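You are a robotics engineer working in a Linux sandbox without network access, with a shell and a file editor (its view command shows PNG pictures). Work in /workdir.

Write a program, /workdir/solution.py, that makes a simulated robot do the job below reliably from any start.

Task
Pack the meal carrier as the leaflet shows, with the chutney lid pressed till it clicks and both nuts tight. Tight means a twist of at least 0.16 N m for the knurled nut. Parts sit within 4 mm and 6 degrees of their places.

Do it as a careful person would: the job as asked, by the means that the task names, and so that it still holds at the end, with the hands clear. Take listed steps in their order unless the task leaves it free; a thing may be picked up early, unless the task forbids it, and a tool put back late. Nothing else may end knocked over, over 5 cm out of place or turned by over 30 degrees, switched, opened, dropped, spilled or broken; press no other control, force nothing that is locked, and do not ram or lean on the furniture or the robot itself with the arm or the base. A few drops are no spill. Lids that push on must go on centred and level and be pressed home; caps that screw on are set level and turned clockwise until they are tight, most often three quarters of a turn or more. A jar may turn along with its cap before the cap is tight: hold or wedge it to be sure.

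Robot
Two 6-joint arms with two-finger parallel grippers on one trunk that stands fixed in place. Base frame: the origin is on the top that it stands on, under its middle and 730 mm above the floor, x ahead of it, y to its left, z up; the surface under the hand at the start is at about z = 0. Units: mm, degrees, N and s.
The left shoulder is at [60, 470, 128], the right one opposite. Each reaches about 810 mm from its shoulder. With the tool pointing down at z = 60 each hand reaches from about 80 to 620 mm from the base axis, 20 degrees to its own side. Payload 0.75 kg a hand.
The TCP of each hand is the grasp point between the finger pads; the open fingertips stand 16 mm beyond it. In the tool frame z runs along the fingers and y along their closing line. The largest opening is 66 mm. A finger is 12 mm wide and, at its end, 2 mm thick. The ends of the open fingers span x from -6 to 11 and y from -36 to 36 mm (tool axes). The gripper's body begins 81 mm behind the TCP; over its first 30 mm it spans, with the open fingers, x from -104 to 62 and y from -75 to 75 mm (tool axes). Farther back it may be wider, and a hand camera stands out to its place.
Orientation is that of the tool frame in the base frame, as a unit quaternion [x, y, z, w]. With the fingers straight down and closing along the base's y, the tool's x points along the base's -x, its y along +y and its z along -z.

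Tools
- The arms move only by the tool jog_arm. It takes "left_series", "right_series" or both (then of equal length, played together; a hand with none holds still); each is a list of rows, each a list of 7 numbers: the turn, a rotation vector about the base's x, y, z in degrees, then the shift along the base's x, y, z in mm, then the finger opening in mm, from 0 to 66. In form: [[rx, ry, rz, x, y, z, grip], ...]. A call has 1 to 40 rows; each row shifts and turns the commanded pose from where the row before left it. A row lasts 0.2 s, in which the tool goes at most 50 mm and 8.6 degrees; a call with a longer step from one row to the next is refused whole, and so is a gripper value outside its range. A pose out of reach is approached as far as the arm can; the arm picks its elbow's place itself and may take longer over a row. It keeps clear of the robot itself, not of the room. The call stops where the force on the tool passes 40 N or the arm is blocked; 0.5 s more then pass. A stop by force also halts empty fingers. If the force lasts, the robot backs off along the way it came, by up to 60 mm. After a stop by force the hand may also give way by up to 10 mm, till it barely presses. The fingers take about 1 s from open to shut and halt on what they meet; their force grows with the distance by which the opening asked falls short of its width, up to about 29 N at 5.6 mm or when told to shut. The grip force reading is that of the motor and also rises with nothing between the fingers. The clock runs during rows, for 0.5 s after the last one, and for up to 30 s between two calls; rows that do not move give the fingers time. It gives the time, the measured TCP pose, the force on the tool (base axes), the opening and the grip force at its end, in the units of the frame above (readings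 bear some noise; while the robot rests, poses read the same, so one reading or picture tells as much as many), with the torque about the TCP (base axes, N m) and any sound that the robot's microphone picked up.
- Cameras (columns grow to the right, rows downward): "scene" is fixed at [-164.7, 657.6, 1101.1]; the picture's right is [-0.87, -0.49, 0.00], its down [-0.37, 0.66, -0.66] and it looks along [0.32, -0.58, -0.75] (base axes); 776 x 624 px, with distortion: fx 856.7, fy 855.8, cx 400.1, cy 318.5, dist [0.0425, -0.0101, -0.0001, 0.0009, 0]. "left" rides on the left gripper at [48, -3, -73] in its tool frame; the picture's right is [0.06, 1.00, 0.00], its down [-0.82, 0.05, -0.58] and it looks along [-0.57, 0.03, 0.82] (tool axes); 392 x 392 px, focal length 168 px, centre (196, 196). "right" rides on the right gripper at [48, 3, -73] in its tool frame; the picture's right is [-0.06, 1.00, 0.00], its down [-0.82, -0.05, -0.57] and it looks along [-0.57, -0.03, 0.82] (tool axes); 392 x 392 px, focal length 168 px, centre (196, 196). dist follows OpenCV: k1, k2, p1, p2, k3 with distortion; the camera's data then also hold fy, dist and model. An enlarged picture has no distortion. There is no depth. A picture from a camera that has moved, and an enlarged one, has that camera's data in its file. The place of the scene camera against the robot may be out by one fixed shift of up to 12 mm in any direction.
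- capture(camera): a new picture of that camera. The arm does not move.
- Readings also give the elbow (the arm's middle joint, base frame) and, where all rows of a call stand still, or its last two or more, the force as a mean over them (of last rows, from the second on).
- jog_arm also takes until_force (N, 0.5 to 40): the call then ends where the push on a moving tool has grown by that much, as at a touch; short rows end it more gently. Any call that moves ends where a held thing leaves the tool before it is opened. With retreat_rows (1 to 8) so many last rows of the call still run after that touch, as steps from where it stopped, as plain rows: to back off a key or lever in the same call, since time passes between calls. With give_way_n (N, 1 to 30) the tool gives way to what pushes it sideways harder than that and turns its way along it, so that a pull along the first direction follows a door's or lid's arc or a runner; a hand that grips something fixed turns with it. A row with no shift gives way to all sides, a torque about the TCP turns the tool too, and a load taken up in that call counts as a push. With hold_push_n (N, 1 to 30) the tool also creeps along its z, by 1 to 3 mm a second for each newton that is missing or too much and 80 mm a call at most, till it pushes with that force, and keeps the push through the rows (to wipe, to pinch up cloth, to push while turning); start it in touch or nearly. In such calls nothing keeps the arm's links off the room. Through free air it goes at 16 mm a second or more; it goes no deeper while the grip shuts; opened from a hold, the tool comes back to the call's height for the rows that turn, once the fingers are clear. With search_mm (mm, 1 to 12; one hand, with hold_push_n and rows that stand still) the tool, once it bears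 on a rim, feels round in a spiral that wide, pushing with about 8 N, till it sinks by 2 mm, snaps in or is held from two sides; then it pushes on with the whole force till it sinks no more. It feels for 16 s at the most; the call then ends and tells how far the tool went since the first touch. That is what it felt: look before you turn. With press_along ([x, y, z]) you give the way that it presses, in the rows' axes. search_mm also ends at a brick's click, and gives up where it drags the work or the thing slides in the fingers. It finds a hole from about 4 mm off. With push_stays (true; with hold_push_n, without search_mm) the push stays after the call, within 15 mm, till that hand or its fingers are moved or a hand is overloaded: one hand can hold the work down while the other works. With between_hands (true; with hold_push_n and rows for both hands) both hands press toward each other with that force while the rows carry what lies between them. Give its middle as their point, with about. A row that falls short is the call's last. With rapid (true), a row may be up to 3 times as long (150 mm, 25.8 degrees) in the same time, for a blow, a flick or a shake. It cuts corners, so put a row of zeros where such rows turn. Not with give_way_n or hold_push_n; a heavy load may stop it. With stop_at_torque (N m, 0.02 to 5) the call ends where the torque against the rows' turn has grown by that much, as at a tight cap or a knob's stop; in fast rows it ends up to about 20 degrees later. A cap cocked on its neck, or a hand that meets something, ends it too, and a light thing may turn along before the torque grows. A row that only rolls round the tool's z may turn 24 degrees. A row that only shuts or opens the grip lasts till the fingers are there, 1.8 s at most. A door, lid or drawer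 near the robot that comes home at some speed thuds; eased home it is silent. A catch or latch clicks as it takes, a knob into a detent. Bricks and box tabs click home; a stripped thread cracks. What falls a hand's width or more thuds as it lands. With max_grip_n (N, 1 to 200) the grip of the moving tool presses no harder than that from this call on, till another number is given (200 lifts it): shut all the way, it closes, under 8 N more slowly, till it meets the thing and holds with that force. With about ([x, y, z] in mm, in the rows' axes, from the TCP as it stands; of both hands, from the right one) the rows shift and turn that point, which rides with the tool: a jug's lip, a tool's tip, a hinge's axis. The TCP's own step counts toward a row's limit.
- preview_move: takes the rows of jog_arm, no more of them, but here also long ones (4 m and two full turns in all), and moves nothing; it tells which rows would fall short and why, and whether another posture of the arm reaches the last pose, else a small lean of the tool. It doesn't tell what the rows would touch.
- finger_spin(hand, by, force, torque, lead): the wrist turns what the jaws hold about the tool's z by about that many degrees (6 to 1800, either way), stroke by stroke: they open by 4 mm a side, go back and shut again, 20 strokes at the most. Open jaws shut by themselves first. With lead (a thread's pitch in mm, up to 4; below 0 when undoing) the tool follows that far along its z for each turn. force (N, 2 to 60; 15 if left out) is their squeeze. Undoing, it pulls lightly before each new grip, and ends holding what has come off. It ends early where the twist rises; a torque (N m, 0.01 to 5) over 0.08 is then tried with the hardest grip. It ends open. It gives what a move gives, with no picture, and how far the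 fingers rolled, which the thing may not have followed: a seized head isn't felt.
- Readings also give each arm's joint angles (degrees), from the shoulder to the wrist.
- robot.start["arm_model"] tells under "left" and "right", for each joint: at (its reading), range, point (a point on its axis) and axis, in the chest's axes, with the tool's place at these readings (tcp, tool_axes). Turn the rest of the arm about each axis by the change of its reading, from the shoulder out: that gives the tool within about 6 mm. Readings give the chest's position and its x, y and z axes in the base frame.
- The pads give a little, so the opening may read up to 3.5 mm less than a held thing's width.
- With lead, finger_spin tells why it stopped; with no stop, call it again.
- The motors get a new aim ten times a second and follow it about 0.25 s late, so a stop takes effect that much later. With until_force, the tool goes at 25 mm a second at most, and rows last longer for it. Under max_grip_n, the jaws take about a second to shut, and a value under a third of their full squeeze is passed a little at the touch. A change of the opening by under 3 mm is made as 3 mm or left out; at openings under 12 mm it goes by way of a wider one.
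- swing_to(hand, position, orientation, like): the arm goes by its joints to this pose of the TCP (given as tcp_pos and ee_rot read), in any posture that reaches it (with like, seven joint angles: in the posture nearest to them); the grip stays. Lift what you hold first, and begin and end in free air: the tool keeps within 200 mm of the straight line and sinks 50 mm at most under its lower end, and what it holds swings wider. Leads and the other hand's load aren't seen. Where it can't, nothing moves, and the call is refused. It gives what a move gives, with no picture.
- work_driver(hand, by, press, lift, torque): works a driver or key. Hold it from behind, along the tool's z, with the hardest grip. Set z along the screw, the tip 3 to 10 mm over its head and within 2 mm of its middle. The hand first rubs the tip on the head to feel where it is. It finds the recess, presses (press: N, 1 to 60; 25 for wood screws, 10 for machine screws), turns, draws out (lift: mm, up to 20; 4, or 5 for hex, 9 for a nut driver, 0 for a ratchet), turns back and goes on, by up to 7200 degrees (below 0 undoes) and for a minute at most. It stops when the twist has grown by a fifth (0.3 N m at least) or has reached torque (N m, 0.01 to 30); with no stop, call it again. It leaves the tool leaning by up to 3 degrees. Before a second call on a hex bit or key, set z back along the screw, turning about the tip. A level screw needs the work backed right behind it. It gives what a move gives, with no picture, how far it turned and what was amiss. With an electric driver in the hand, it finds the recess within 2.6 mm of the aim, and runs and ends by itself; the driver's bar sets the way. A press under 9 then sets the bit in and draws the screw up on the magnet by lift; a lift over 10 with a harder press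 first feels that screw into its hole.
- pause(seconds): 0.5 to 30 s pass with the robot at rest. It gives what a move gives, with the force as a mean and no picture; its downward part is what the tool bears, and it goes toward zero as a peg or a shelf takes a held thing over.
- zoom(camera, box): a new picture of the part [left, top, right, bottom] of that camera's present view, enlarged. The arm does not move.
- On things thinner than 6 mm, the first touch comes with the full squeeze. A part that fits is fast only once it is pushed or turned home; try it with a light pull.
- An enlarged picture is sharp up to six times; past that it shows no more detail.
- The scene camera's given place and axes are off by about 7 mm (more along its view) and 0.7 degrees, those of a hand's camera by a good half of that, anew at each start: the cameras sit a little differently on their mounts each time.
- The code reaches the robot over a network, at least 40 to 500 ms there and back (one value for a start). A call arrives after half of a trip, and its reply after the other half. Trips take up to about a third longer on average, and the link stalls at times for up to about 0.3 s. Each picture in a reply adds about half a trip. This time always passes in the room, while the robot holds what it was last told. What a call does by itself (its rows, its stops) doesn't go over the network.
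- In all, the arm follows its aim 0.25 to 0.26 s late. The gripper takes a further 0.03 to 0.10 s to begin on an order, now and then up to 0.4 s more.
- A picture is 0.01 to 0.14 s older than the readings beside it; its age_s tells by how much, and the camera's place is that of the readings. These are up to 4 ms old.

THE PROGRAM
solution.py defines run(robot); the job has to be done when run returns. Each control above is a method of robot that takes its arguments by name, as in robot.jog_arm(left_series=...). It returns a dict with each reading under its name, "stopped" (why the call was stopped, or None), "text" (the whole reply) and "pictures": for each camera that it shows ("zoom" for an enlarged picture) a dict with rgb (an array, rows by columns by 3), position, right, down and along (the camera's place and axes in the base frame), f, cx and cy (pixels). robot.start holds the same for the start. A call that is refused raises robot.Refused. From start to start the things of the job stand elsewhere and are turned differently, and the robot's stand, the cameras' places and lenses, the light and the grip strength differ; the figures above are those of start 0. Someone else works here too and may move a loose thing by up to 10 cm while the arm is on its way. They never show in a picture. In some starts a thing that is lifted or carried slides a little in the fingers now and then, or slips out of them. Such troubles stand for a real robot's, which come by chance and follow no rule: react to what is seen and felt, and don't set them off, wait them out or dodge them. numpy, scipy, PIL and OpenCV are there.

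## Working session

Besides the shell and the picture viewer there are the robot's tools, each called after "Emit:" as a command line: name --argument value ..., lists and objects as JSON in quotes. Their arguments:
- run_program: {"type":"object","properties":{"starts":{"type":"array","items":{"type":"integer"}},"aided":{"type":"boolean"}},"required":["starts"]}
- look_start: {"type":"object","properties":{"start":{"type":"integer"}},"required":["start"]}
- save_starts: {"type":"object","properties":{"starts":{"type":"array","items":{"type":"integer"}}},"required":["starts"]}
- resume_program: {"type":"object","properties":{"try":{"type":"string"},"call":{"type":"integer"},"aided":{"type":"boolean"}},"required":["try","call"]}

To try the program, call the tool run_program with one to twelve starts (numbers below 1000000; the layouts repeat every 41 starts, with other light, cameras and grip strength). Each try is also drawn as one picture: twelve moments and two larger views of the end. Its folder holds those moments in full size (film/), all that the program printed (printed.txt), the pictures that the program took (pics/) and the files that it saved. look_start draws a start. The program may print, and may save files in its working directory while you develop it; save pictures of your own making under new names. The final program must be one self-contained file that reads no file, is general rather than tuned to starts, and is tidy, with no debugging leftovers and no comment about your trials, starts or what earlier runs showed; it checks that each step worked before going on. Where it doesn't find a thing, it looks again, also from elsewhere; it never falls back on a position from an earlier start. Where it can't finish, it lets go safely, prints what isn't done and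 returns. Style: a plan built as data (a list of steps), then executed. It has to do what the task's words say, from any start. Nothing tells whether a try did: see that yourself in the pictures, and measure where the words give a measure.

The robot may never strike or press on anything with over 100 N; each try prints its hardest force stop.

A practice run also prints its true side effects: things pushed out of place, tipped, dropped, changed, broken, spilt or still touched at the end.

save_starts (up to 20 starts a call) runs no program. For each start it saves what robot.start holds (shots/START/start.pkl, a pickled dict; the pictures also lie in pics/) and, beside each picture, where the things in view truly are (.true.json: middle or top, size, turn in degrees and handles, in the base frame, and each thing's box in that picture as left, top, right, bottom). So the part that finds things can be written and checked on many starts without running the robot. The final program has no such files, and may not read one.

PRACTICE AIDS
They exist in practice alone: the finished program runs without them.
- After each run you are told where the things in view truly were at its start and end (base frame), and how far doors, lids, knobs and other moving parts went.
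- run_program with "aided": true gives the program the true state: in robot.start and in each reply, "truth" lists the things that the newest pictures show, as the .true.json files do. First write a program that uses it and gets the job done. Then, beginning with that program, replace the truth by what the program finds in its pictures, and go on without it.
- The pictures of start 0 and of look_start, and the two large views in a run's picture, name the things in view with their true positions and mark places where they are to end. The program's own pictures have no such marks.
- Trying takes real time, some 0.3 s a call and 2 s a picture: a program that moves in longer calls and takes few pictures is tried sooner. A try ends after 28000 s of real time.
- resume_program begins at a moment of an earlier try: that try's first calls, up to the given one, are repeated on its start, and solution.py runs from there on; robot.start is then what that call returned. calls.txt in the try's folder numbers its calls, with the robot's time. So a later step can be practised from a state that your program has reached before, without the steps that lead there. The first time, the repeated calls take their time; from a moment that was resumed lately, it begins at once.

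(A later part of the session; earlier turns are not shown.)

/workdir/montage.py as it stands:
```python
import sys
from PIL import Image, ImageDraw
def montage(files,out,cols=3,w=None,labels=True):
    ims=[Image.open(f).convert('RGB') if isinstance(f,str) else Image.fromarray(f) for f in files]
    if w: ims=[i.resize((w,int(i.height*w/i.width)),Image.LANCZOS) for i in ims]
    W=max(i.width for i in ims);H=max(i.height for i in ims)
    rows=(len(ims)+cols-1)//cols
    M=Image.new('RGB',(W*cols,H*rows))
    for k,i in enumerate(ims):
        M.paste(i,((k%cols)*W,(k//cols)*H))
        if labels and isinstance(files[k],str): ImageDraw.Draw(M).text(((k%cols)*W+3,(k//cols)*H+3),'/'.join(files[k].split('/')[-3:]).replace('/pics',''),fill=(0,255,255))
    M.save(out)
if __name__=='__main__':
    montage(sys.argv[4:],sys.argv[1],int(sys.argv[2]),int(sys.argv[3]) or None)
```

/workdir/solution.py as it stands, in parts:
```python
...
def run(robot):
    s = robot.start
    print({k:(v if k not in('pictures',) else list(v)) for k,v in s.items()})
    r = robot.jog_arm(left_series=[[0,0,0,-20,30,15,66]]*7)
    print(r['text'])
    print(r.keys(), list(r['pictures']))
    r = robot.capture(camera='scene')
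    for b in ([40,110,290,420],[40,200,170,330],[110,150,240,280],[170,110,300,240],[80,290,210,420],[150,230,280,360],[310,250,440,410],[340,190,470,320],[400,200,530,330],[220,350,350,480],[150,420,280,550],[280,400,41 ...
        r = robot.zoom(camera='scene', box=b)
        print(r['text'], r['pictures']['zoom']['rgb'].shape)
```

View /tmp/m.png

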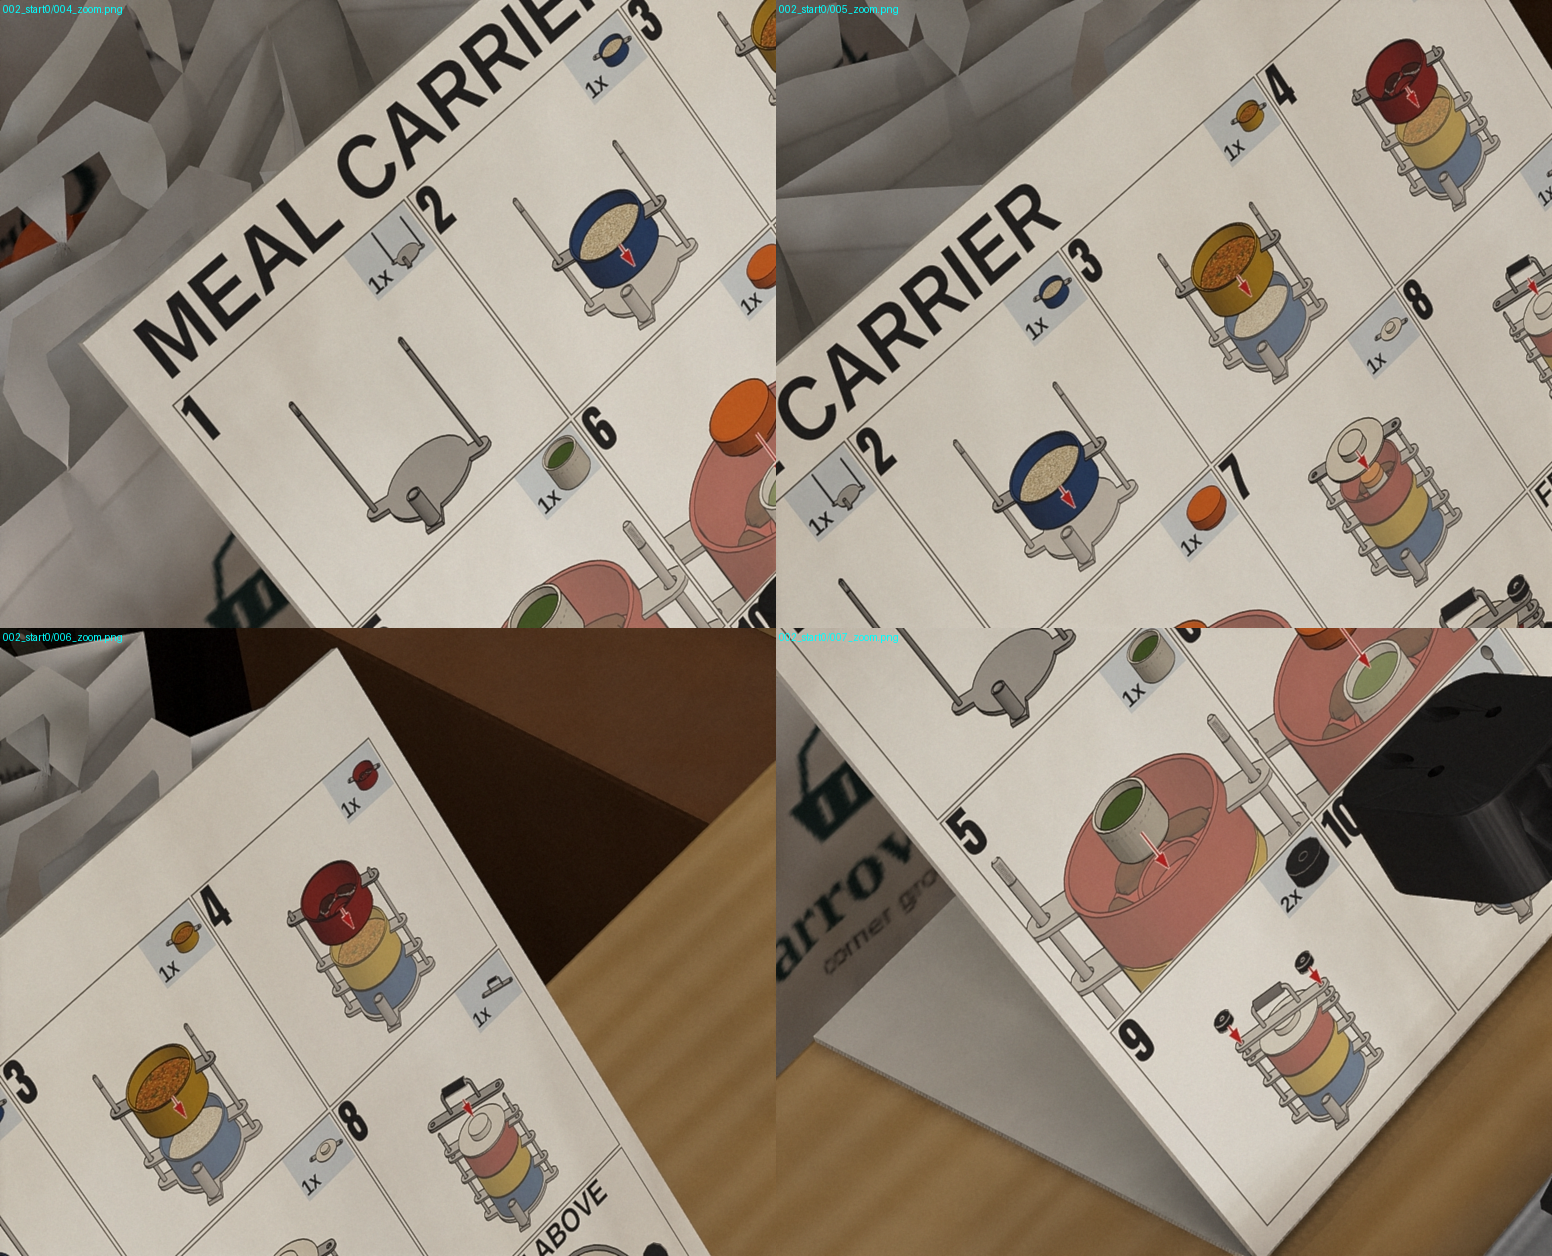

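View /tmp/m2.png

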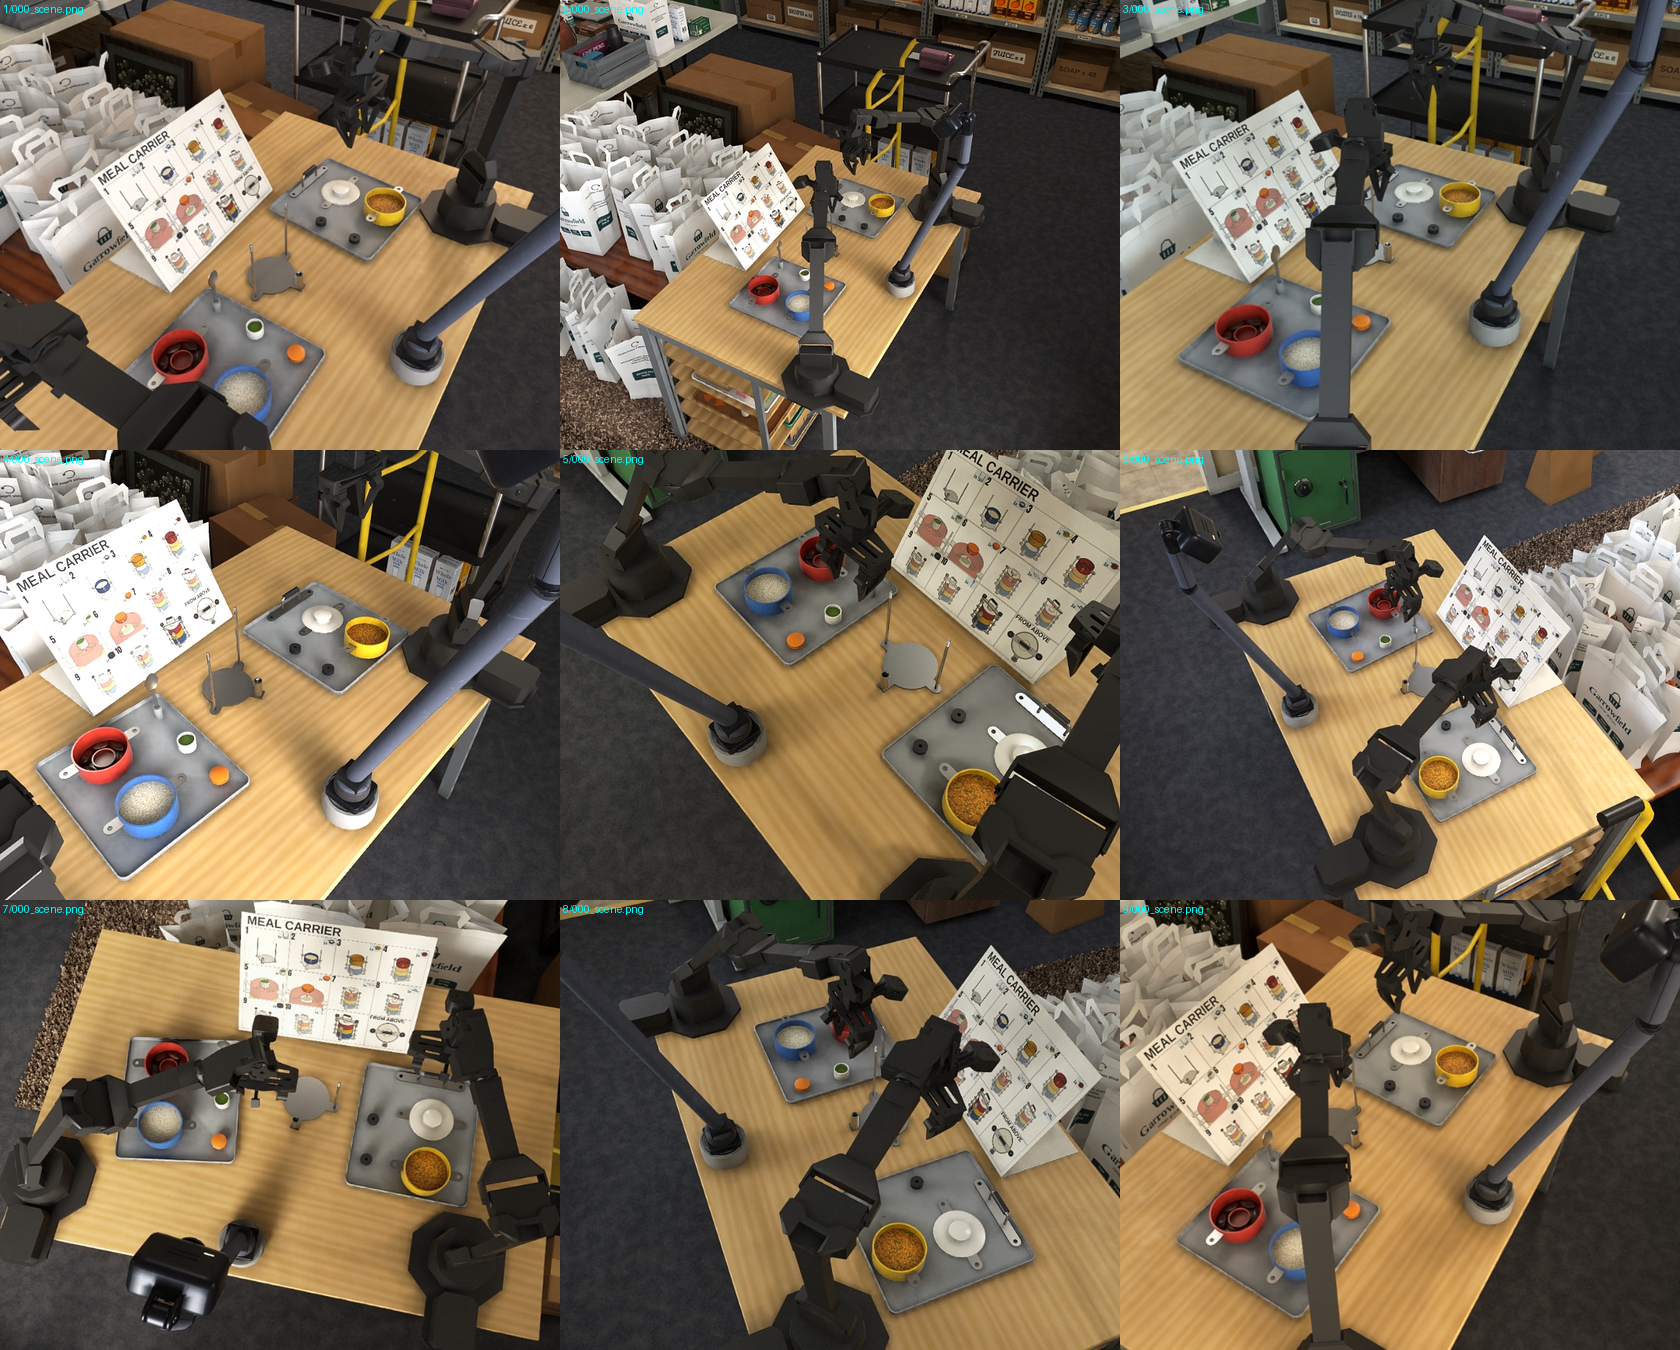

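```bash
cd /workdir; cat > /tmp/a.py <<'EOF'
import json,pickle,numpy as np
for s in range(20):
    th={}
    for c in ('scene','left','right'):
        for t in json.load(open(f'shots/{s}/pics/000_{c}.true.json'))['things']:
            th[(t['name'],tuple(t['centre']))]=t
    st=pickle.load(open(f'shots/{s}/start.pkl','rb'))
    print(s,'cam',np.round(st['pictures']['scene']['position']),round(st['pictures']['scene']['f']),st['pictures']['scene']['rgb'].shape,'L',st['left_tcp_pos'],'R',st['right_tcp_pos'], 'sh',st['arm_model']['left']['point'][0],st['arm_model']['right']['point'][0],st['chest position'], st['pictures']['left']['f'],st['pictures']['right']['f'])
    print('    ','; '.join(f"{k[0].replace('meal ','').replace('carrier ','')[:9]} {int(t['centre'][0])},{int(t['centre'][1])},{int(t['yaw'])}" for k,t in sorted(th.items())))
    if s<4: print([ (k[0],t['size'],t['foot_top_z']) for k,t in sorted(th.items())])
print({k:v for k,v in st['pictures']['scene'].items() if k!='rgb'})
print({k:v for k,v in st['pictures']['left'].items() if k!='rgb'})
EOF
python3 /tmp/a.py; python3 montage.py /tmp/m.png 3 600 runs/002_start0/pics/0{08,09,10,11,12,13,14}_zoom.png
```

```text
0 cam [-165.  658. 1101.] 857 (624, 776, 3) L [350.5, 41.0, 217.7] R [361.5, -362.2, 302.6] sh [60.0, 470.0, -48.0] [60.0, -470.0, -48.0] [0.1, -0.2, 127.8] 168.2 168.2
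     parts tra 332,-322,-90; spoon 416,96,-90; carrying  466,-341,-90; chutney l 211,100,-90; chutney p 311,100,-90; date tin 390,236,-90; knurled n 241,-222,-90; knurled n 341,-222,-90; lentil ti 238,-357,-90; frame 342,-67,-83; leaflet 632,-39,-90; lid 372,-356,-90; tin tray 315,200,-90; rice tin 240,235,-90
[('carrier parts tray', [280.0, 310.0, 12.0], [0.0, 12.0]), ('carrier spoon', [30.0, 8.0, 127.0], [4.0, 131.0]), ('carrying handle', [166.0, 22.0, 47.0], [4.0, 51.0]), ('chutney lid', [36.0, 36.0, 15.0], [4.0, 19.0]), ('chutney pot', [37.0, 37.0, 26.0], [4.0, 30.0]), ('date meal tin', [166.0, 105.0, 42.0], [4.0, 46.0]), ('knurled nut', [28.0, 28.0, 15.0], [4.0, 19.0]), ('knurled nut', [28.0, 28.0, 15.0], [4.0, 19.0]), ('lentil meal tin', [166.0, 105.0, 42.0], [4.0, 46.0]), ('meal carrier frame', [166.0, 139.0, 168.0], [0.0, 168.0]), ('meal carrier leaflet', [420.0, 193.0, 265.0], [0.0, 265.0]), ('meal carrier lid', [166.0, 104.0, 16.0], [4.0, 20.0]), ('meal tin tray', [280.0, 310.0, 34.0], [0.0, 34.0]), ('rice meal tin', [166.0, 105.0, 42.0], [4.0, 46.0])]
1 cam [-78. 594. 881.] 694 (624, 776, 3) L [395.9, 469.1, 203.4] R [274.0, -223.7, 320.8] sh [60.0, 470.0, -48.0] [60.0, -470.0, -48.0] [-0.0, -0.2, 127.9] 168.2 168.2
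     parts tra 333,-341,-95; spoon 409,110,-90; carrying  465,-373,-95; chutney l 204,116,-90; chutney p 304,115,-90; date tin 385,250,-90; knurled n 253,-233,-95; knurled n 353,-242,-95; lentil ti 237,-367,-95; frame 352,-36,-86; leaflet 626,-80,-89; lid 370,-380,-95; tin tray 310,215,-90; rice tin 235,251,-90
[('carrier parts tray', [280.0, 310.0, 12.0], [0.0, 12.0]), ('carrier spoon', [30.0, 8.0, 127.0], [4.0, 131.0]), ('carrying handle', [166.0, 22.0, 47.0], [4.0, 51.0]), ('chutney lid', [36.0, 36.0, 15.0], [4.0, 19.0]), ('chutney pot', [37.0, 37.0, 26.0], [4.0, 30.0]), ('date meal tin', [166.0, 105.0, 42.0], [4.0, 46.0]), ('knurled nut', [28.0, 28.0, 15.0], [4.0, 19.0]), ('knurled nut', [28.0, 28.0, 15.0], [4.0, 19.0]), ('lentil meal tin', [166.0, 105.0, 42.0], [4.0, 46.0]), ('meal carrier frame', [166.0, 139.0, 168.0], [0.0, 168.0]), ('meal carrier leaflet', [420.0, 193.0, 265.0], [0.0, 265.0]), ('meal carrier lid', [166.0, 104.0, 16.0], [4.0, 20.0]), ('meal tin tray', [280.0, 310.0, 34.0], [0.0, 34.0]), ('rice meal tin', [166.0, 105.0, 42.0], [4.0, 46.0])]
2 cam [-546. 1414. 1545.] 857 (624, 776, 3) L [288.0, 2.2, 217.4] R [281.4, -213.7, 295.0] sh [60.0, 470.0, -48.0] [60.0, -470.0, -48.0] [0.0, -0.1, 127.9] 168.2 168.2
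     parts tra 342,-328,-92; spoon 422,112,-91; carrying  475,-353,-92; chutney l 217,119,-91; chutney p 317,118,-91; date tin 398,253,-91; knurled n 255,-225,-92; knurled n 355,-228,-92; lentil ti 246,-359,-92; frame 339,-50,-98; leaflet 623,-23,-89; lid 380,-365,-92; tin tray 323,218,-91; rice tin 248,254,-91
[('carrier parts tray', [280.0, 310.0, 12.0], [0.0, 12.0]), ('carrier spoon', [30.0, 8.0, 127.0], [4.0, 131.0]), ('carrying handle', [166.0, 22.0, 47.0], [4.0, 51.0]), ('chutney lid', [36.0, 36.0, 15.0], [4.0, 19.0]), ('chutney pot', [37.0, 37.0, 26.0], [4.0, 30.0]), ('date meal tin', [166.0, 105.0, 42.0], [4.0, 46.0]), ('knurled nut', [28.0, 28.0, 15.0], [4.0, 19.0]), ('knurled nut', [28.0, 28.0, 15.0], [4.0, 19.0]), ('lentil meal tin', [166.0, 105.0, 42.0], [4.0, 46.0]), ('meal carrier frame', [166.0, 139.0, 168.0], [0.0, 168.0]), ('meal carrier leaflet', [420.0, 193.0, 265.0], [0.0, 265.0]), ('meal carrier lid', [166.0, 104.0, 16.0], [4.0, 20.0]), ('meal tin tray', [280.0, 310.0, 34.0], [0.0, 34.0]), ('rice meal tin', [166.0, 105.0, 42.0], [4.0, 46.0])]
3 cam [-257.  857.  873.] 857 (624, 776, 3) L [288.3, 7.5, 217.8] R [295.0, -297.4, 321.6] sh [60.0, 470.0, -48.0] [60.0, -470.0, -48.0] [0.1, 0.2, 128.0] 168.2 168.2
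     parts tra 335,-339,-92; spoon 440,115,-90; carrying  469,-364,-92; chutney l 235,120,-90; chutney p 335,120,-90; date tin 415,255,-90; knurled n 249,-236,-92; knurled n 349,-239,-92; lentil ti 240,-371,-92; frame 353,-90,-86; leaflet 611,-88,-90; lid 374,-375,-92; tin tray 340,220,-90; rice tin 265,255,-90
[('carrier parts tray', [280.0, 310.0, 12.0], [0.0, 12.0]), ('carrier spoon', [30.0, 8.0, 127.0], [4.0, 131.0]), ('carrying handle', [166.0, 22.0, 47.0], [4.0, 51.0]), ('chutney lid', [36.0, 36.0, 15.0], [4.0, 19.0]), ('chutney pot', [37.0, 37.0, 26.0], [4.0, 30.0]), ('date meal tin', [166.0, 105.0, 42.0], [4.0, 46.0]), ('knurled nut', [28.0, 28.0, 15.0], [4.0, 19.0]), ('knurled nut', [28.0, 28.0, 15.0], [4.0, 19.0]), ('lentil meal tin', [166.0, 105.0, 42.0], [4.0, 46.0]), ('meal carrier frame', [166.0, 139.0, 168.0], [0.0, 168.0]), ('meal carrier leaflet', [420.0, 193.0, 265.0], [0.0, 265.0]), ('meal carrier lid', [166.0, 104.0, 16.0], [4.0, 20.0]), ('meal tin tray', [280.0, 310.0, 34.0], [0.0, 34.0]), ('rice meal tin', [166.0, 105.0, 42.0], [4.0, 46.0])]
4 cam [-251.  467.  856.] 744 (624, 776, 3) L [395.6, 470.8, 203.4] R [274.7, -315.5, 344.9] sh [60.0, 470.0, -48.0] [60.0, -470.0, -48.0] [-0.2, -0.1, 128.1] 168.2 168.2
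     parts tra 324,-342,-92; spoon 419,96,-95; carrying  458,-366,-92; chutney l 215,118,-95; chutney p 315,110,-95; date tin 406,238,-95; knurled n 237,-240,-92; knurled n 337,-242,-92; lentil ti 229,-375,-92; frame 363,-64,-66; lid 363,-378,-92; tin tray 328,209,-95; rice tin 256,250,-95
5 cam [-115. -460.  909.] 733 (624, 776, 3) L [288.1, 15.5, 218.1] R [404.6, -385.0, 259.0] sh [60.0, 470.0, -48.0] [60.0, -470.0, -48.0] [-0.1, -0.0, 128.0] 168.2 168.2
     parts tra 331,-332,-91; spoon 421,102,-90; carrying  464,-354,-91; chutney l 216,108,-90; chutney p 316,107,-90; date tin 396,242,-90; knurled n 242,-231,-91; knurled n 342,-232,-91; lentil ti 236,-365,-91; frame 344,-87,-90; leaflet 608,-67,-91; lid 370,-368,-91; tin tray 321,207,-90; rice tin 246,243,-90
6 cam [ -191. -1007.  1455.] 857 (624, 776, 3) L [350.0, 42.6, 217.5] R [329.8, -352.8, 245.4] sh [60.0, 470.0, -48.0] [60.0, -470.0, -48.0] [0.0, -0.1, 128.0] 168.2 168.2
     parts tra 337,-332,-88; spoon 432,124,-84; carrying  471,-349,-88; chutney l 227,107,-84; chutney p 327,118,-84; date tin 392,261,-84; knurled n 244,-235,-88; knurled n 344,-232,-88; lentil ti 244,-370,-88; frame 360,-66,-91; leaflet 631,-45,-89; lid 378,-366,-88; tin tray 321,218,-84; rice tin 243,245,-84
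7 cam [-146. -135. 1378.] 857 (624, 776, 3) L [287.9, 17.4, 217.9] R [385.1, -327.2, 253.3] sh [60.0, 470.0, -48.0] [60.0, -470.0, -48.0] [-0.1, -0.2, 127.9] 168.2 168.2
     parts tra 334,-338,-90; spoon 424,131,-81; carrying  468,-359,-90; chutney l 221,104,-81; chutney p 319,120,-81; date tin 378,266,-81; knurled n 245,-238,-90; knurled n 345,-238,-90; lentil ti 240,-373,-90; frame 356,-71,-99; leaflet 618,-81,-88; lid 374,-374,-90; tin tray 309,219,-81; rice tin 229,242,-81
8 cam [ -48. -836. 1123.] 857 (624, 776, 3) L [288.8, 2.7, 217.9] R [317.2, -272.6, 290.4] sh [60.0, 470.0, -48.0] [60.0, -470.0, -48.0] [0.1, -0.1, 128.1] 168.2 168.2
     parts tra 339,-340,-91; spoon 424,102,-90; carrying  472,-362,-91; chutney l 219,108,-90; chutney p 319,108,-90; date tin 400,242,-90; knurled n 250,-239,-91; knurled n 350,-241,-91; lentil ti 244,-374,-91; frame 348,-49,-94; leaflet 626,-84,-91; lid 378,-376,-91; tin tray 324,208,-90; rice tin 250,243,-90
9 cam [-191.  693. 1109.] 857 (624, 776, 3) L [345.0, 71.1, 218.1] R [303.8, -179.4, 293.2] sh [60.0, 470.0, -48.0] [60.0, -470.0, -48.0] [-0.1, -0.0, 128.1] 168.2 168.2
     parts tra 327,-273,-94; spoon 438,151,-92; carrying  459,-302,-94; chutney l 234,162,-92; chutney p 334,159,-92; date tin 418,292,-92; knurled n 243,-167,-94; knurled n 343,-174,-94; lentil ti 231,-302,-94; frame 380,-5,-103; leaflet 625,-10,-90; lid 364,-311,-94; tin tray 342,259,-92; rice tin 268,296,-92
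10 cam [-138. -732. 1159.] 857 (624, 776, 3) L [286.4, 33.1, 267.2] R [308.1, -282.5, 281.1] sh [60.0, 470.0, -48.0] [60.0, -470.0, -48.0] [0.0, 0.1, 128.0] 168.2 168.2
     parts tra 327,-341,-91; spoon 440,115,-90; carrying  460,-363,-91; chutney l 235,120,-90; chutney p 335,120,-90; date tin 415,255,-90; knurled n 238,-240,-91; knurled n 338,-241,-91; lentil ti 232,-375,-91; frame 338,-52,-105; leaflet 623,-89,-91; lid 366,-376,-91; tin tray 340,220,-90; rice tin 265,255,-90
11 cam [ -644. -1088.  1112.] 857 (624, 776, 3) L [350.7, 41.2, 217.8] R [280.0, -311.4, 312.0] sh [60.0, 470.0, -48.0] [60.0, -470.0, -48.0] [-0.0, -0.0, 128.0] 168.2 168.2
     parts tra 340,-336,-88; spoon 435,95,-90; carrying  475,-352,-88; chutney l 230,99,-90; chutney p 330,100,-90; date tin 410,235,-90; knurled n 247,-239,-88; knurled n 347,-236,-88; lentil ti 247,-374,-88; frame 344,-65,-97; leaflet 615,-90,-89; lid 381,-370,-88; tin tray 335,200,-90; rice tin 260,234,-90
12 cam [-175.  668.  920.] 628 (624, 776, 3) L [392.1, 616.7, 206.4] R [277.9, -218.8, 316.0] sh [60.0, 470.0, -48.0] [60.0, -470.0, -48.0] [-0.1, -0.2, 128.0] 168.2 168.2
     parts tra 344,-332,-95; spoon 416,109,-91; carrying  476,-364,-95; chutney l 211,117,-91; chutney p 311,116,-91; date tin 393,249,-91; knurled n 263,-224,-95; knurled n 363,-233,-95; lentil ti 247,-358,-95; frame 380,-54,-101; leaflet 626,-43,-91; lid 381,-370,-95; rice tin 243,252,-91
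13 cam [ 101.   -9. 1062.] 622 (624, 776, 3) L [349.6, 42.2, 218.1] R [367.9, -347.5, 284.4] sh [60.0, 470.0, -48.0] [60.0, -470.0, -48.0] [-0.0, 0.1, 127.9] 168.2 168.2
     parts tra 335,-325,-93; spoon 443,97,-93; carrying  468,-352,-93; chutney l 238,112,-93; chutney p 338,107,-93; date tin 425,238,-93; knurled n 250,-220,-93; knurled n 350,-226,-93; lentil ti 239,-355,-93; frame 362,-55,-88; leaflet 630,-43,-90; lid 373,-362,-93; tin tray 348,207,-93; rice tin 275,245,-93
14 cam [ 110. -840.  477.] 764 (624, 776, 3) L [347.0, 63.5, 218.7] R [295.3, -194.4, 303.0] sh [60.0, 470.0, -48.0] [60.0, -470.0, -48.0] [0.1, 0.1, 127.9] 168.2 168.2
     parts tra 341,-272,-92; spoon 437,156,-88; carrying  474,-298,-92; chutney l 232,153,-88; chutney p 332,157,-88; date tin 407,295,-88; knurled n 255,-169,-92; knurled n 355,-173,-92; lentil ti 246,-304,-92; frame 350,-2,-84; leaflet 622,-17,-89; lid 380,-309,-92; tin tray 333,257,-88; rice tin 257,289,-88
15 cam [ -32.   82. 1034.] 758 (624, 776, 3) L [288.5, -4.6, 220.6] R [296.1, -296.0, 330.1] sh [60.0, 470.0, -48.0] [60.0, -470.0, -48.0] [0.1, -0.1, 128.0] 168.2 168.2
     parts tra 332,-329,-95; spoon 432,128,-81; carrying  464,-359,-95; chutney l 229,102,-81; chutney p 327,117,-81; date tin 386,263,-81; knurled n 250,-222,-95; knurled n 350,-230,-95; lentil ti 235,-356,-95; frame 352,-59,-84; leaflet 627,-35,-88; lid 369,-367,-95; tin tray 317,217,-81; rice tin 238,240,-81
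16 cam [ -475. -1022.  1300.] 857 (624, 776, 3) L [287.6, 25.2, 259.2] R [314.0, -276.4, 333.6] sh [60.0, 470.0, -48.0] [60.0, -470.0, -48.0] [-0.1, -0.0, 127.9] 168.2 168.2
     parts tra 325,-342,-91; spoon 443,103,-88; carrying  458,-364,-91; chutney l 238,101,-88; chutney p 338,105,-88; date tin 413,242,-88; knurled n 237,-240,-91; knurled n 337,-242,-91; lentil ti 230,-375,-91; frame 354,-59,-74; leaflet 632,-53,-90; lid 364,-377,-91; tin tray 340,205,-88; rice tin 263,237,-88
17 cam [-214.  756. 1146.] 857 (624, 776, 3) L [396.8, 470.6, 293.3] R [347.2, -325.3, 299.5] sh [60.0, 470.0, -48.0] [60.0, -470.0, -48.0] [-0.2, 0.2, 128.1] 168.2 168.2
     parts tra 332,-341,-92; spoon 429,122,-83; carrying  466,-365,-92; chutney l 225,103,-83; chutney p 324,114,-83; date tin 387,258,-83; knurled n 245,-239,-92; knurled n 345,-242,-92; lentil ti 237,-374,-92; frame 365,-76,-92; leaflet 624,-72,-88; lid 371,-377,-92; tin tray 317,214,-83; rice tin 239,240,-83
18 cam [-156.  532.  753.] 743 (624, 776, 3) L [351.4, 30.1, 218.0] R [307.7, -283.7, 326.0] sh [60.0, 470.0, -48.0] [60.0, -470.0, -48.0] [0.0, -0.1, 128.0] 168.2 168.2
     parts tra 340,-335,-88; spoon 427,130,-81; carrying  475,-349,-88; chutney l 224,104,-81; chutney p 323,119,-81; date tin 381,265,-81; knurled n 246,-239,-88; knurled n 346,-235,-88; lentil ti 248,-374,-88; frame 376,-69,-70; leaflet 617,-70,-90; lid 382,-369,-88; tin tray 312,219,-81; rice tin 232,242,-81
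19 cam [-282.  771.  933.] 857 (624, 776, 3) L [287.6, 17.8, 218.1] R [284.8, -306.8, 321.2] sh [60.0, 470.0, -48.0] [60.0, -470.0, -48.0] [-0.1, 0.2, 127.7] 168.2 168.2
     parts tra 336,-333,-87; spoon 437,106,-86; carrying  471,-346,-87; chutney l 232,96,-86; chutney p 332,103,-86; date tin 402,244,-86; knurled n 241,-239,-87; knurled n 341,-233,-87; lentil ti 244,-374,-87; frame 357,-75,-87; leaflet 620,-35,-91; lid 378,-366,-87; tin tray 330,203,-86; rice tin 253,233,-86
{'position': array([-281.5,  771.4,  933.2]), 'right': array([-0.8518, -0.5239,  0.    ]), 'down': array([-0.3272,  0.532 , -0.781 ]), 'along': array([ 0.4092, -0.6652, -0.6246]), 'f': 856.7, 'cx': 400.1, 'cy': 318.5, 'fy': 855.8, 'dist': array([ 0.0425, -0.0101, -0.0001,  0.0009,  0.    ]), 'model': 'radial', 'age_s': 0.079}
{'position': array([240. ,  12.9, 290.6]), 'right': array([-0.0538,  0.9984,  0.0152]), 'down': array([0.8209, 0.0356, 0.5698]), 'along': array([ 0.5684,  0.0432, -0.8216]), 'f': 168.2, 'cx': 196.0, 'cy': 196.0, 'age_s': 0.043}
```

View /tmp/m.png

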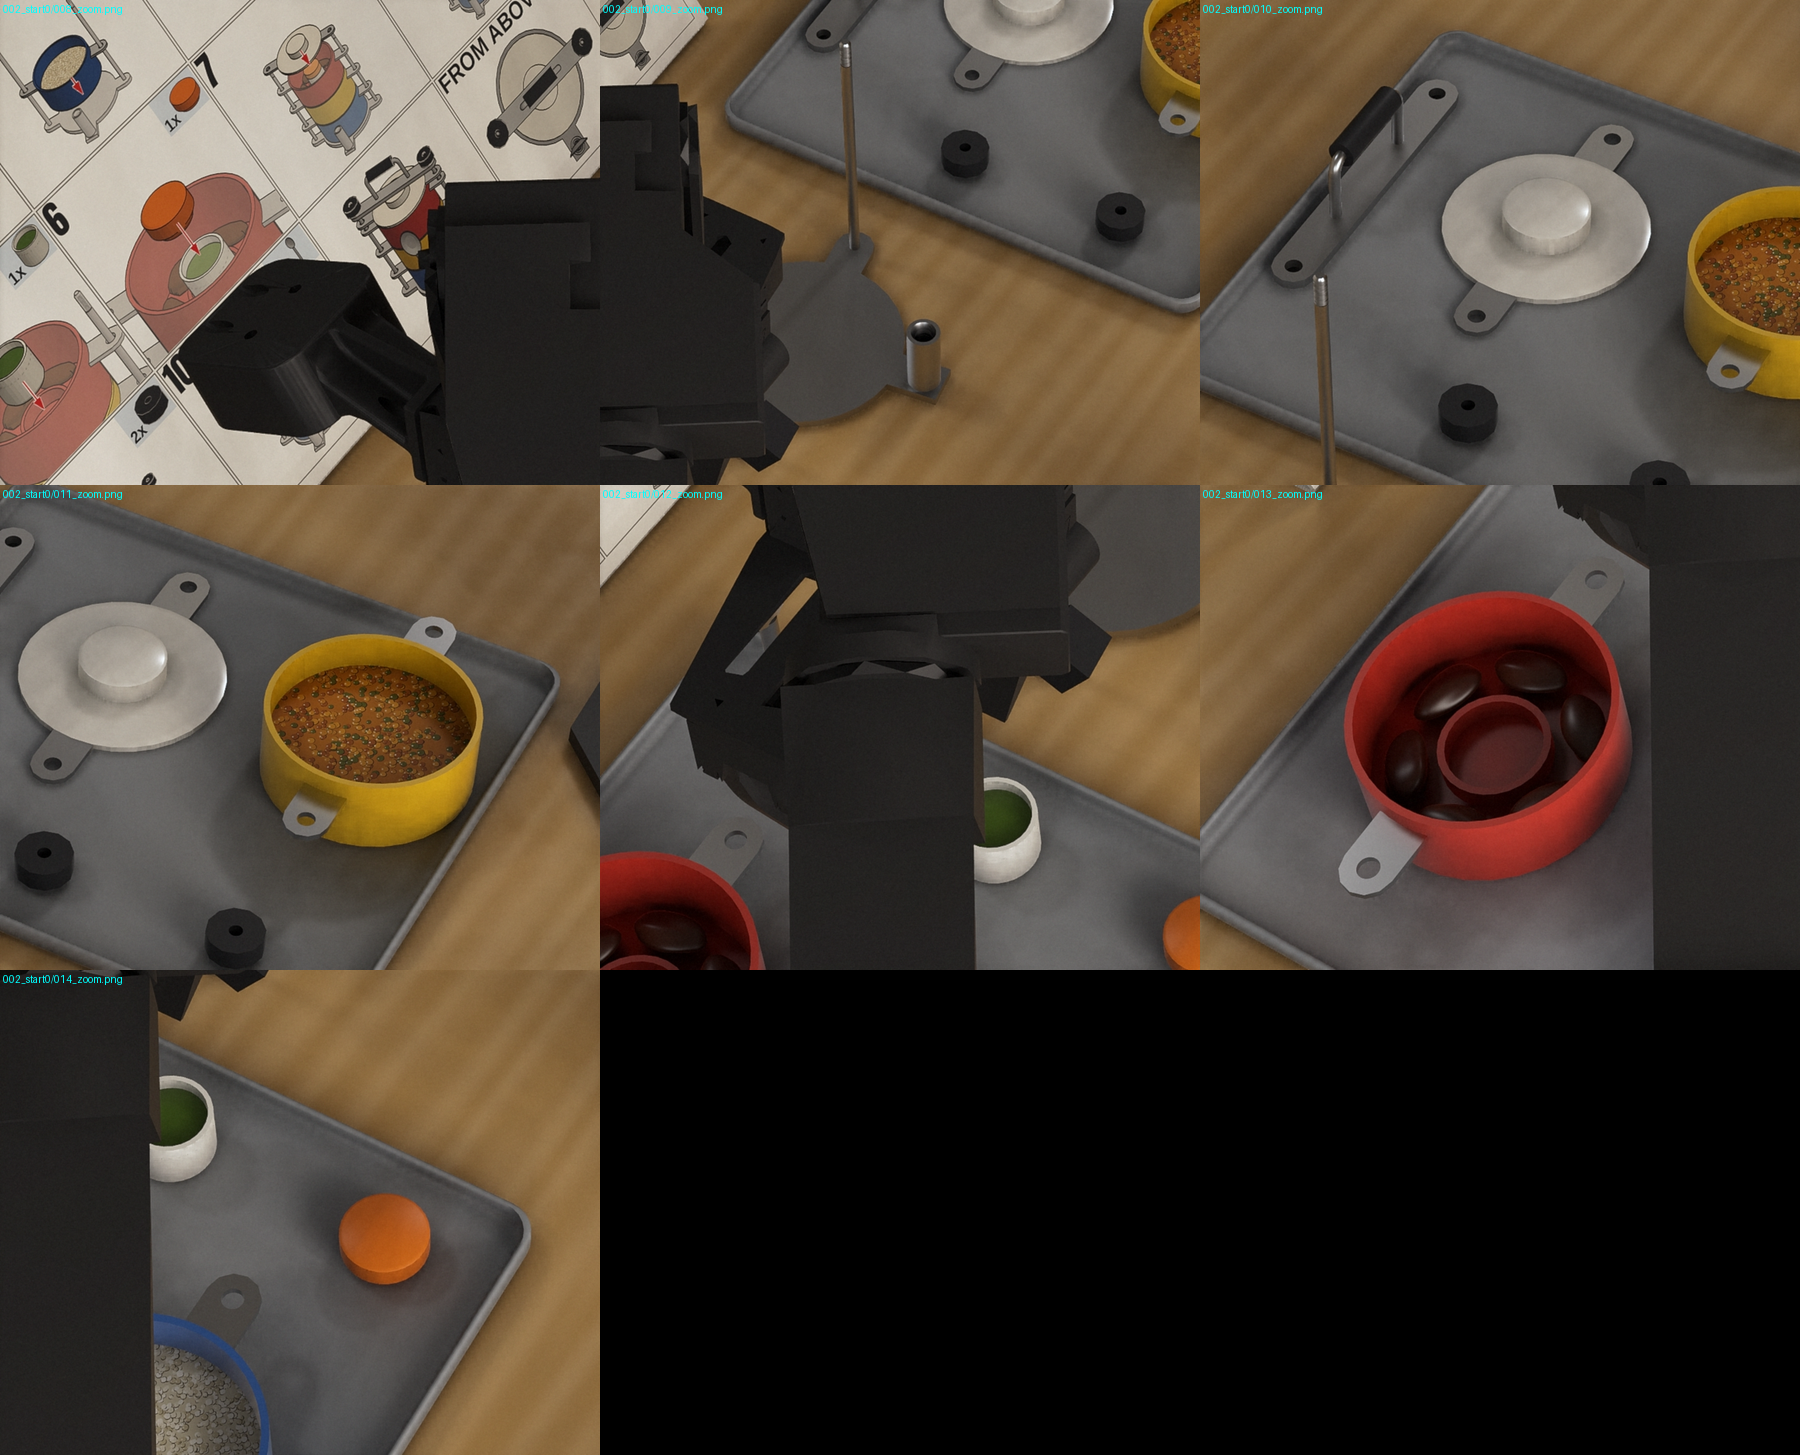

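```bash
mkdir -p /workdir/dev; cd /workdir
cat > solution.py <<'EOF'
import numpy as np, pickle
from scipy.spatial.transform import Rotation as Rot
def run(robot):
    log=[]
    def jog(tag,rows,**k):
        r=robot.jog_arm(right_series=rows,**k)
        log.append((tag,rows,{a:b for a,b in r.items() if a not in('pictures','truth')}))
        print(tag,r['clock'],r['right_tcp_pos'],r['right_ee_rot'],r['right_joint angles'],r['right_force'],r['stopped'])
        return r
    robot.jog_arm(left_series=[[0,0,0,-10,40,15,66]]*7)
    jog('go',[[0,0,0,-6,25,-8,66]]*10)
    for i in range(3): jog('still',[[0,0,0,0,0,0,66]]*3)
    for ax in range(3):
        for sg in (1,-1):
            for i in range(8):
                d=[0,0,0];d[ax]=2*sg
                jog(f'ax{ax}{sg}',[[0,0,0]+d+[66]])
    for ax in range(3):
        for sg in (1,-1):
            for i in range(5):
                d=[0,0,0];d[ax]=1*sg
                jog(f'rot{ax}{sg}',[d+[0,0,0,66]])
    r=robot.pause(seconds=10);print(r['text'])
    print(robot.preview_move(right_series=[[0,0,0,60,120,-40,66],[0,0,0,0,40,0,66],[0,0,0,0,40,0,66]]))
    pickle.dump(log,open('exp1.pkl','wb'))
EOF
```

```text
(no output)
```

Emit:
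run_program --starts '[0]'

```text
start 0: the program ran to its end; ended at 85 s after 85 calls; force stops 0; side effects: none; picture: runs/003_start0/film.png
truly, at the start (base frame, mm): meal carrier frame middle [342.0, -67.0, 84.0], turned -83.0 degrees; rice meal tin middle [240.0, 235.0, 25.0], turned -90.0 degrees; lentil meal tin middle [238.0, -357.0, 25.0], turned -90.0 degrees; date meal tin middle [390.0, 236.0, 25.0], turned -90.0 degrees; chutney pot middle [311.0, 100.0, 17.0], turned -90.0 degrees; meal carrier lid middle [372.0, -356.0, 12.0], turned -90.0 degrees; carrying handle middle [466.0, -341.0, 28.0], turned -90.0 degrees; carrier spoon middle [416.0, 96.0, 67.0], turned -90.0 degrees; chutney lid middle [211.0, 100.0, 12.0], turned -90.0 degrees; knurled nut middle [241.0, -222.0, 12.0], turned -90.0 degrees; knurled nut middle [341.0, -222.0, 12.0], turned -90.0 degrees; meal tin tray middle [315.0, 200.0, 17.0], turned -90.0 degrees; carrier parts tray middle [332.0, -322.0, 6.0], turned -90.0 degrees; meal carrier leaflet middle [632.0, -39.0, 133.0], turned -90.0 degrees
truly, at the end (base frame, mm): meal carrier frame middle [342.0, -67.0, 84.0], turned -83.0 degrees; rice meal tin middle [240.0, 235.0, 25.0], turned -90.0 degrees; lentil meal tin middle [238.0, -357.0, 25.0], turned -90.0 degrees; date meal tin middle [390.0, 236.0, 25.0], turned -90.0 degrees; chutney pot middle [311.0, 100.0, 17.0], turned -90.0 degrees; meal carrier lid middle [372.0, -356.0, 12.0], turned -90.0 degrees; carrying handle middle [466.0, -341.0, 28.0], turned -90.0 degrees; carrier spoon middle [416.0, 96.0, 67.0], turned -90.0 degrees; chutney lid middle [211.0, 100.0, 12.0], turned -90.0 degrees; knurled nut middle [241.0, -222.0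, 12.0], turned -90.0 degrees; knurled nut middle [341.0, -222.0, 12.0], turned -90.0 degrees; carrier parts tray middle [332.0, -322.0, 6.0], turned -90.0 degrees; meal tin tray middle [315.0, 200.0, 17.0], turned -90.0 degrees; meal carrier leaflet middle [632.0, -39.0, 133.0], turned -90.0 degrees
002, 1.0, -0.015, -0.01] [55.9, 16.1, 0.0, 71.2, 0.1, 94.7, 55.7] [4.3, 6.4, 2.8] None
rot21 66.8 [302.3, -111.1, 213.9] [-0.009, 1.0, -0.014, -0.009] [56.0, 16.0, 0.0, 71.3, 0.0, 94.6, 54.9] [2.8, 4.6, 1.1] None
rot21 67.7 [302.3, -110.4, 214.4] [-0.016, 1.0, -0.012, -0.008] [56.0, 15.9, 0.0, 71.5, 0.0, 94.3, 54.2] [5.1, 4.9, 2.0] None
rot21 68.5 [302.5, -111.1, 214.6] [-0.023, 1.0, -0.012, -0.008] [56.0, 15.9, 0.0, 71.5, -0.1, 94.3, 53.4] [1.8, 1.7, -1.0] None
rot21 69.4 [302.3, -111.0, 214.7] [-0.035, 0.999, -0.013, -0.007] [56.0, 15.9, 0.0, 71.5, -0.1, 94.3, 51.9] [2.1, 2.5, -0.9] None
rot21 70.2 [302.5, -112.0, 214.8] [-0.041, 0.999, -0.014, -0.007] [56.0, 15.8, 0.0, 71.5, -0.2, 94.5, 51.3] [0.8, 1.2, -1.4] None
rot2-1 71.0 [302.2, -111.8, 215.0] [-0.039, 0.999, -0.013, -0.008] [56.0, 15.8, 0.0, 71.5, -0.1, 94.5, 51.5] [1.6, 3.1, -0.2] None
rot2-1 71.9 [301.9, -111.5, 215.1] [-0.032, 0.999, -0.013, -0.008] [56.0, 15.8, 0.0, 71.5, 0.0, 94.5, 52.4] [2.2, 2.9, 0.3] None
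rot2-1 72.8 [302.0, -112.3, 215.2] [-0.018, 1.0, -0.015, -0.008] [56.0, 15.8, 0.0, 71.5, -0.2, 94.7, 54.0] [0.3, 0.5, -2.0] None
rot2-1 73.6 [301.7, -112.1, 215.3] [-0.01, 1.0, -0.014, -0.009] [56.0, 15.8, 0.0, 71.5, -0.1, 94.7, 54.9] [1.7, 0.7, -0.5] None
rot2-1 74.5 [301.5, -112.0, 215.5] [-0.003, 1.0, -0.014, -0.009] [56.0, 15.8, 0.0, 71.5, 0.0, 94.7, 55.6] [1.3, 2.5, -0.2] None
clock: 85.1
left_tcp_pos: [280.8, 320.8, 329.3]
left_ee_rot: [0.002, 1.0, -0.001, -0.004]
left_force: [0.2, -0.9, 0.9]
left_mean force: [0.16, -0.22, 0.05]
left_ft_torque: [-0.05, 0.02, -0.02]
left_gripper_width: 66.0
left_grasp_force: 0.1
left_joint angles: [33.8, -14.3, 0.0, 85.7, 0.4, 109.0, 33.7]
left_elbow: [46.0, 479.0, 432.9]
right_tcp_pos: [301.1, -112.3, 216.9]
right_ee_rot: [-0.003, 1.0, -0.012, -0.009]
right_force: [1.9, 1.7, -0.3]
right_mean force: [1.42, 2.21, -0.05]
right_ft_torque: [-0.01, -0.03, 0.02]
right_gripper_width: 66.0
right_grasp_force: 0.0
right_joint angles: [56.0, 15.6, 0.0, 71.5, 0.1, 94.7, 55.7]
right_elbow: [137.0, -356.1, 400.9]
chest position: [0.1, -0.2, 127.8]
chest axes: [[1.0, 0.0, 0.0], [0.0, 1.0, 0.0], [0.0, 0.0, 1.0]]
{'stopped': None, 'text': 'right hand would fall short: row 1, 2, 3 (row 1: the arm is stretched; short by 19.0 mm and 0.0 degrees; no clear posture reaches the last pose from here)', 'right hand would fall short': 'row 1, 2, 3 (row 1: the arm is stretched; short by 19.0 mm and 0.0 degrees; no clear posture reaches the last pose from here)', 'pictures': {}}
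```

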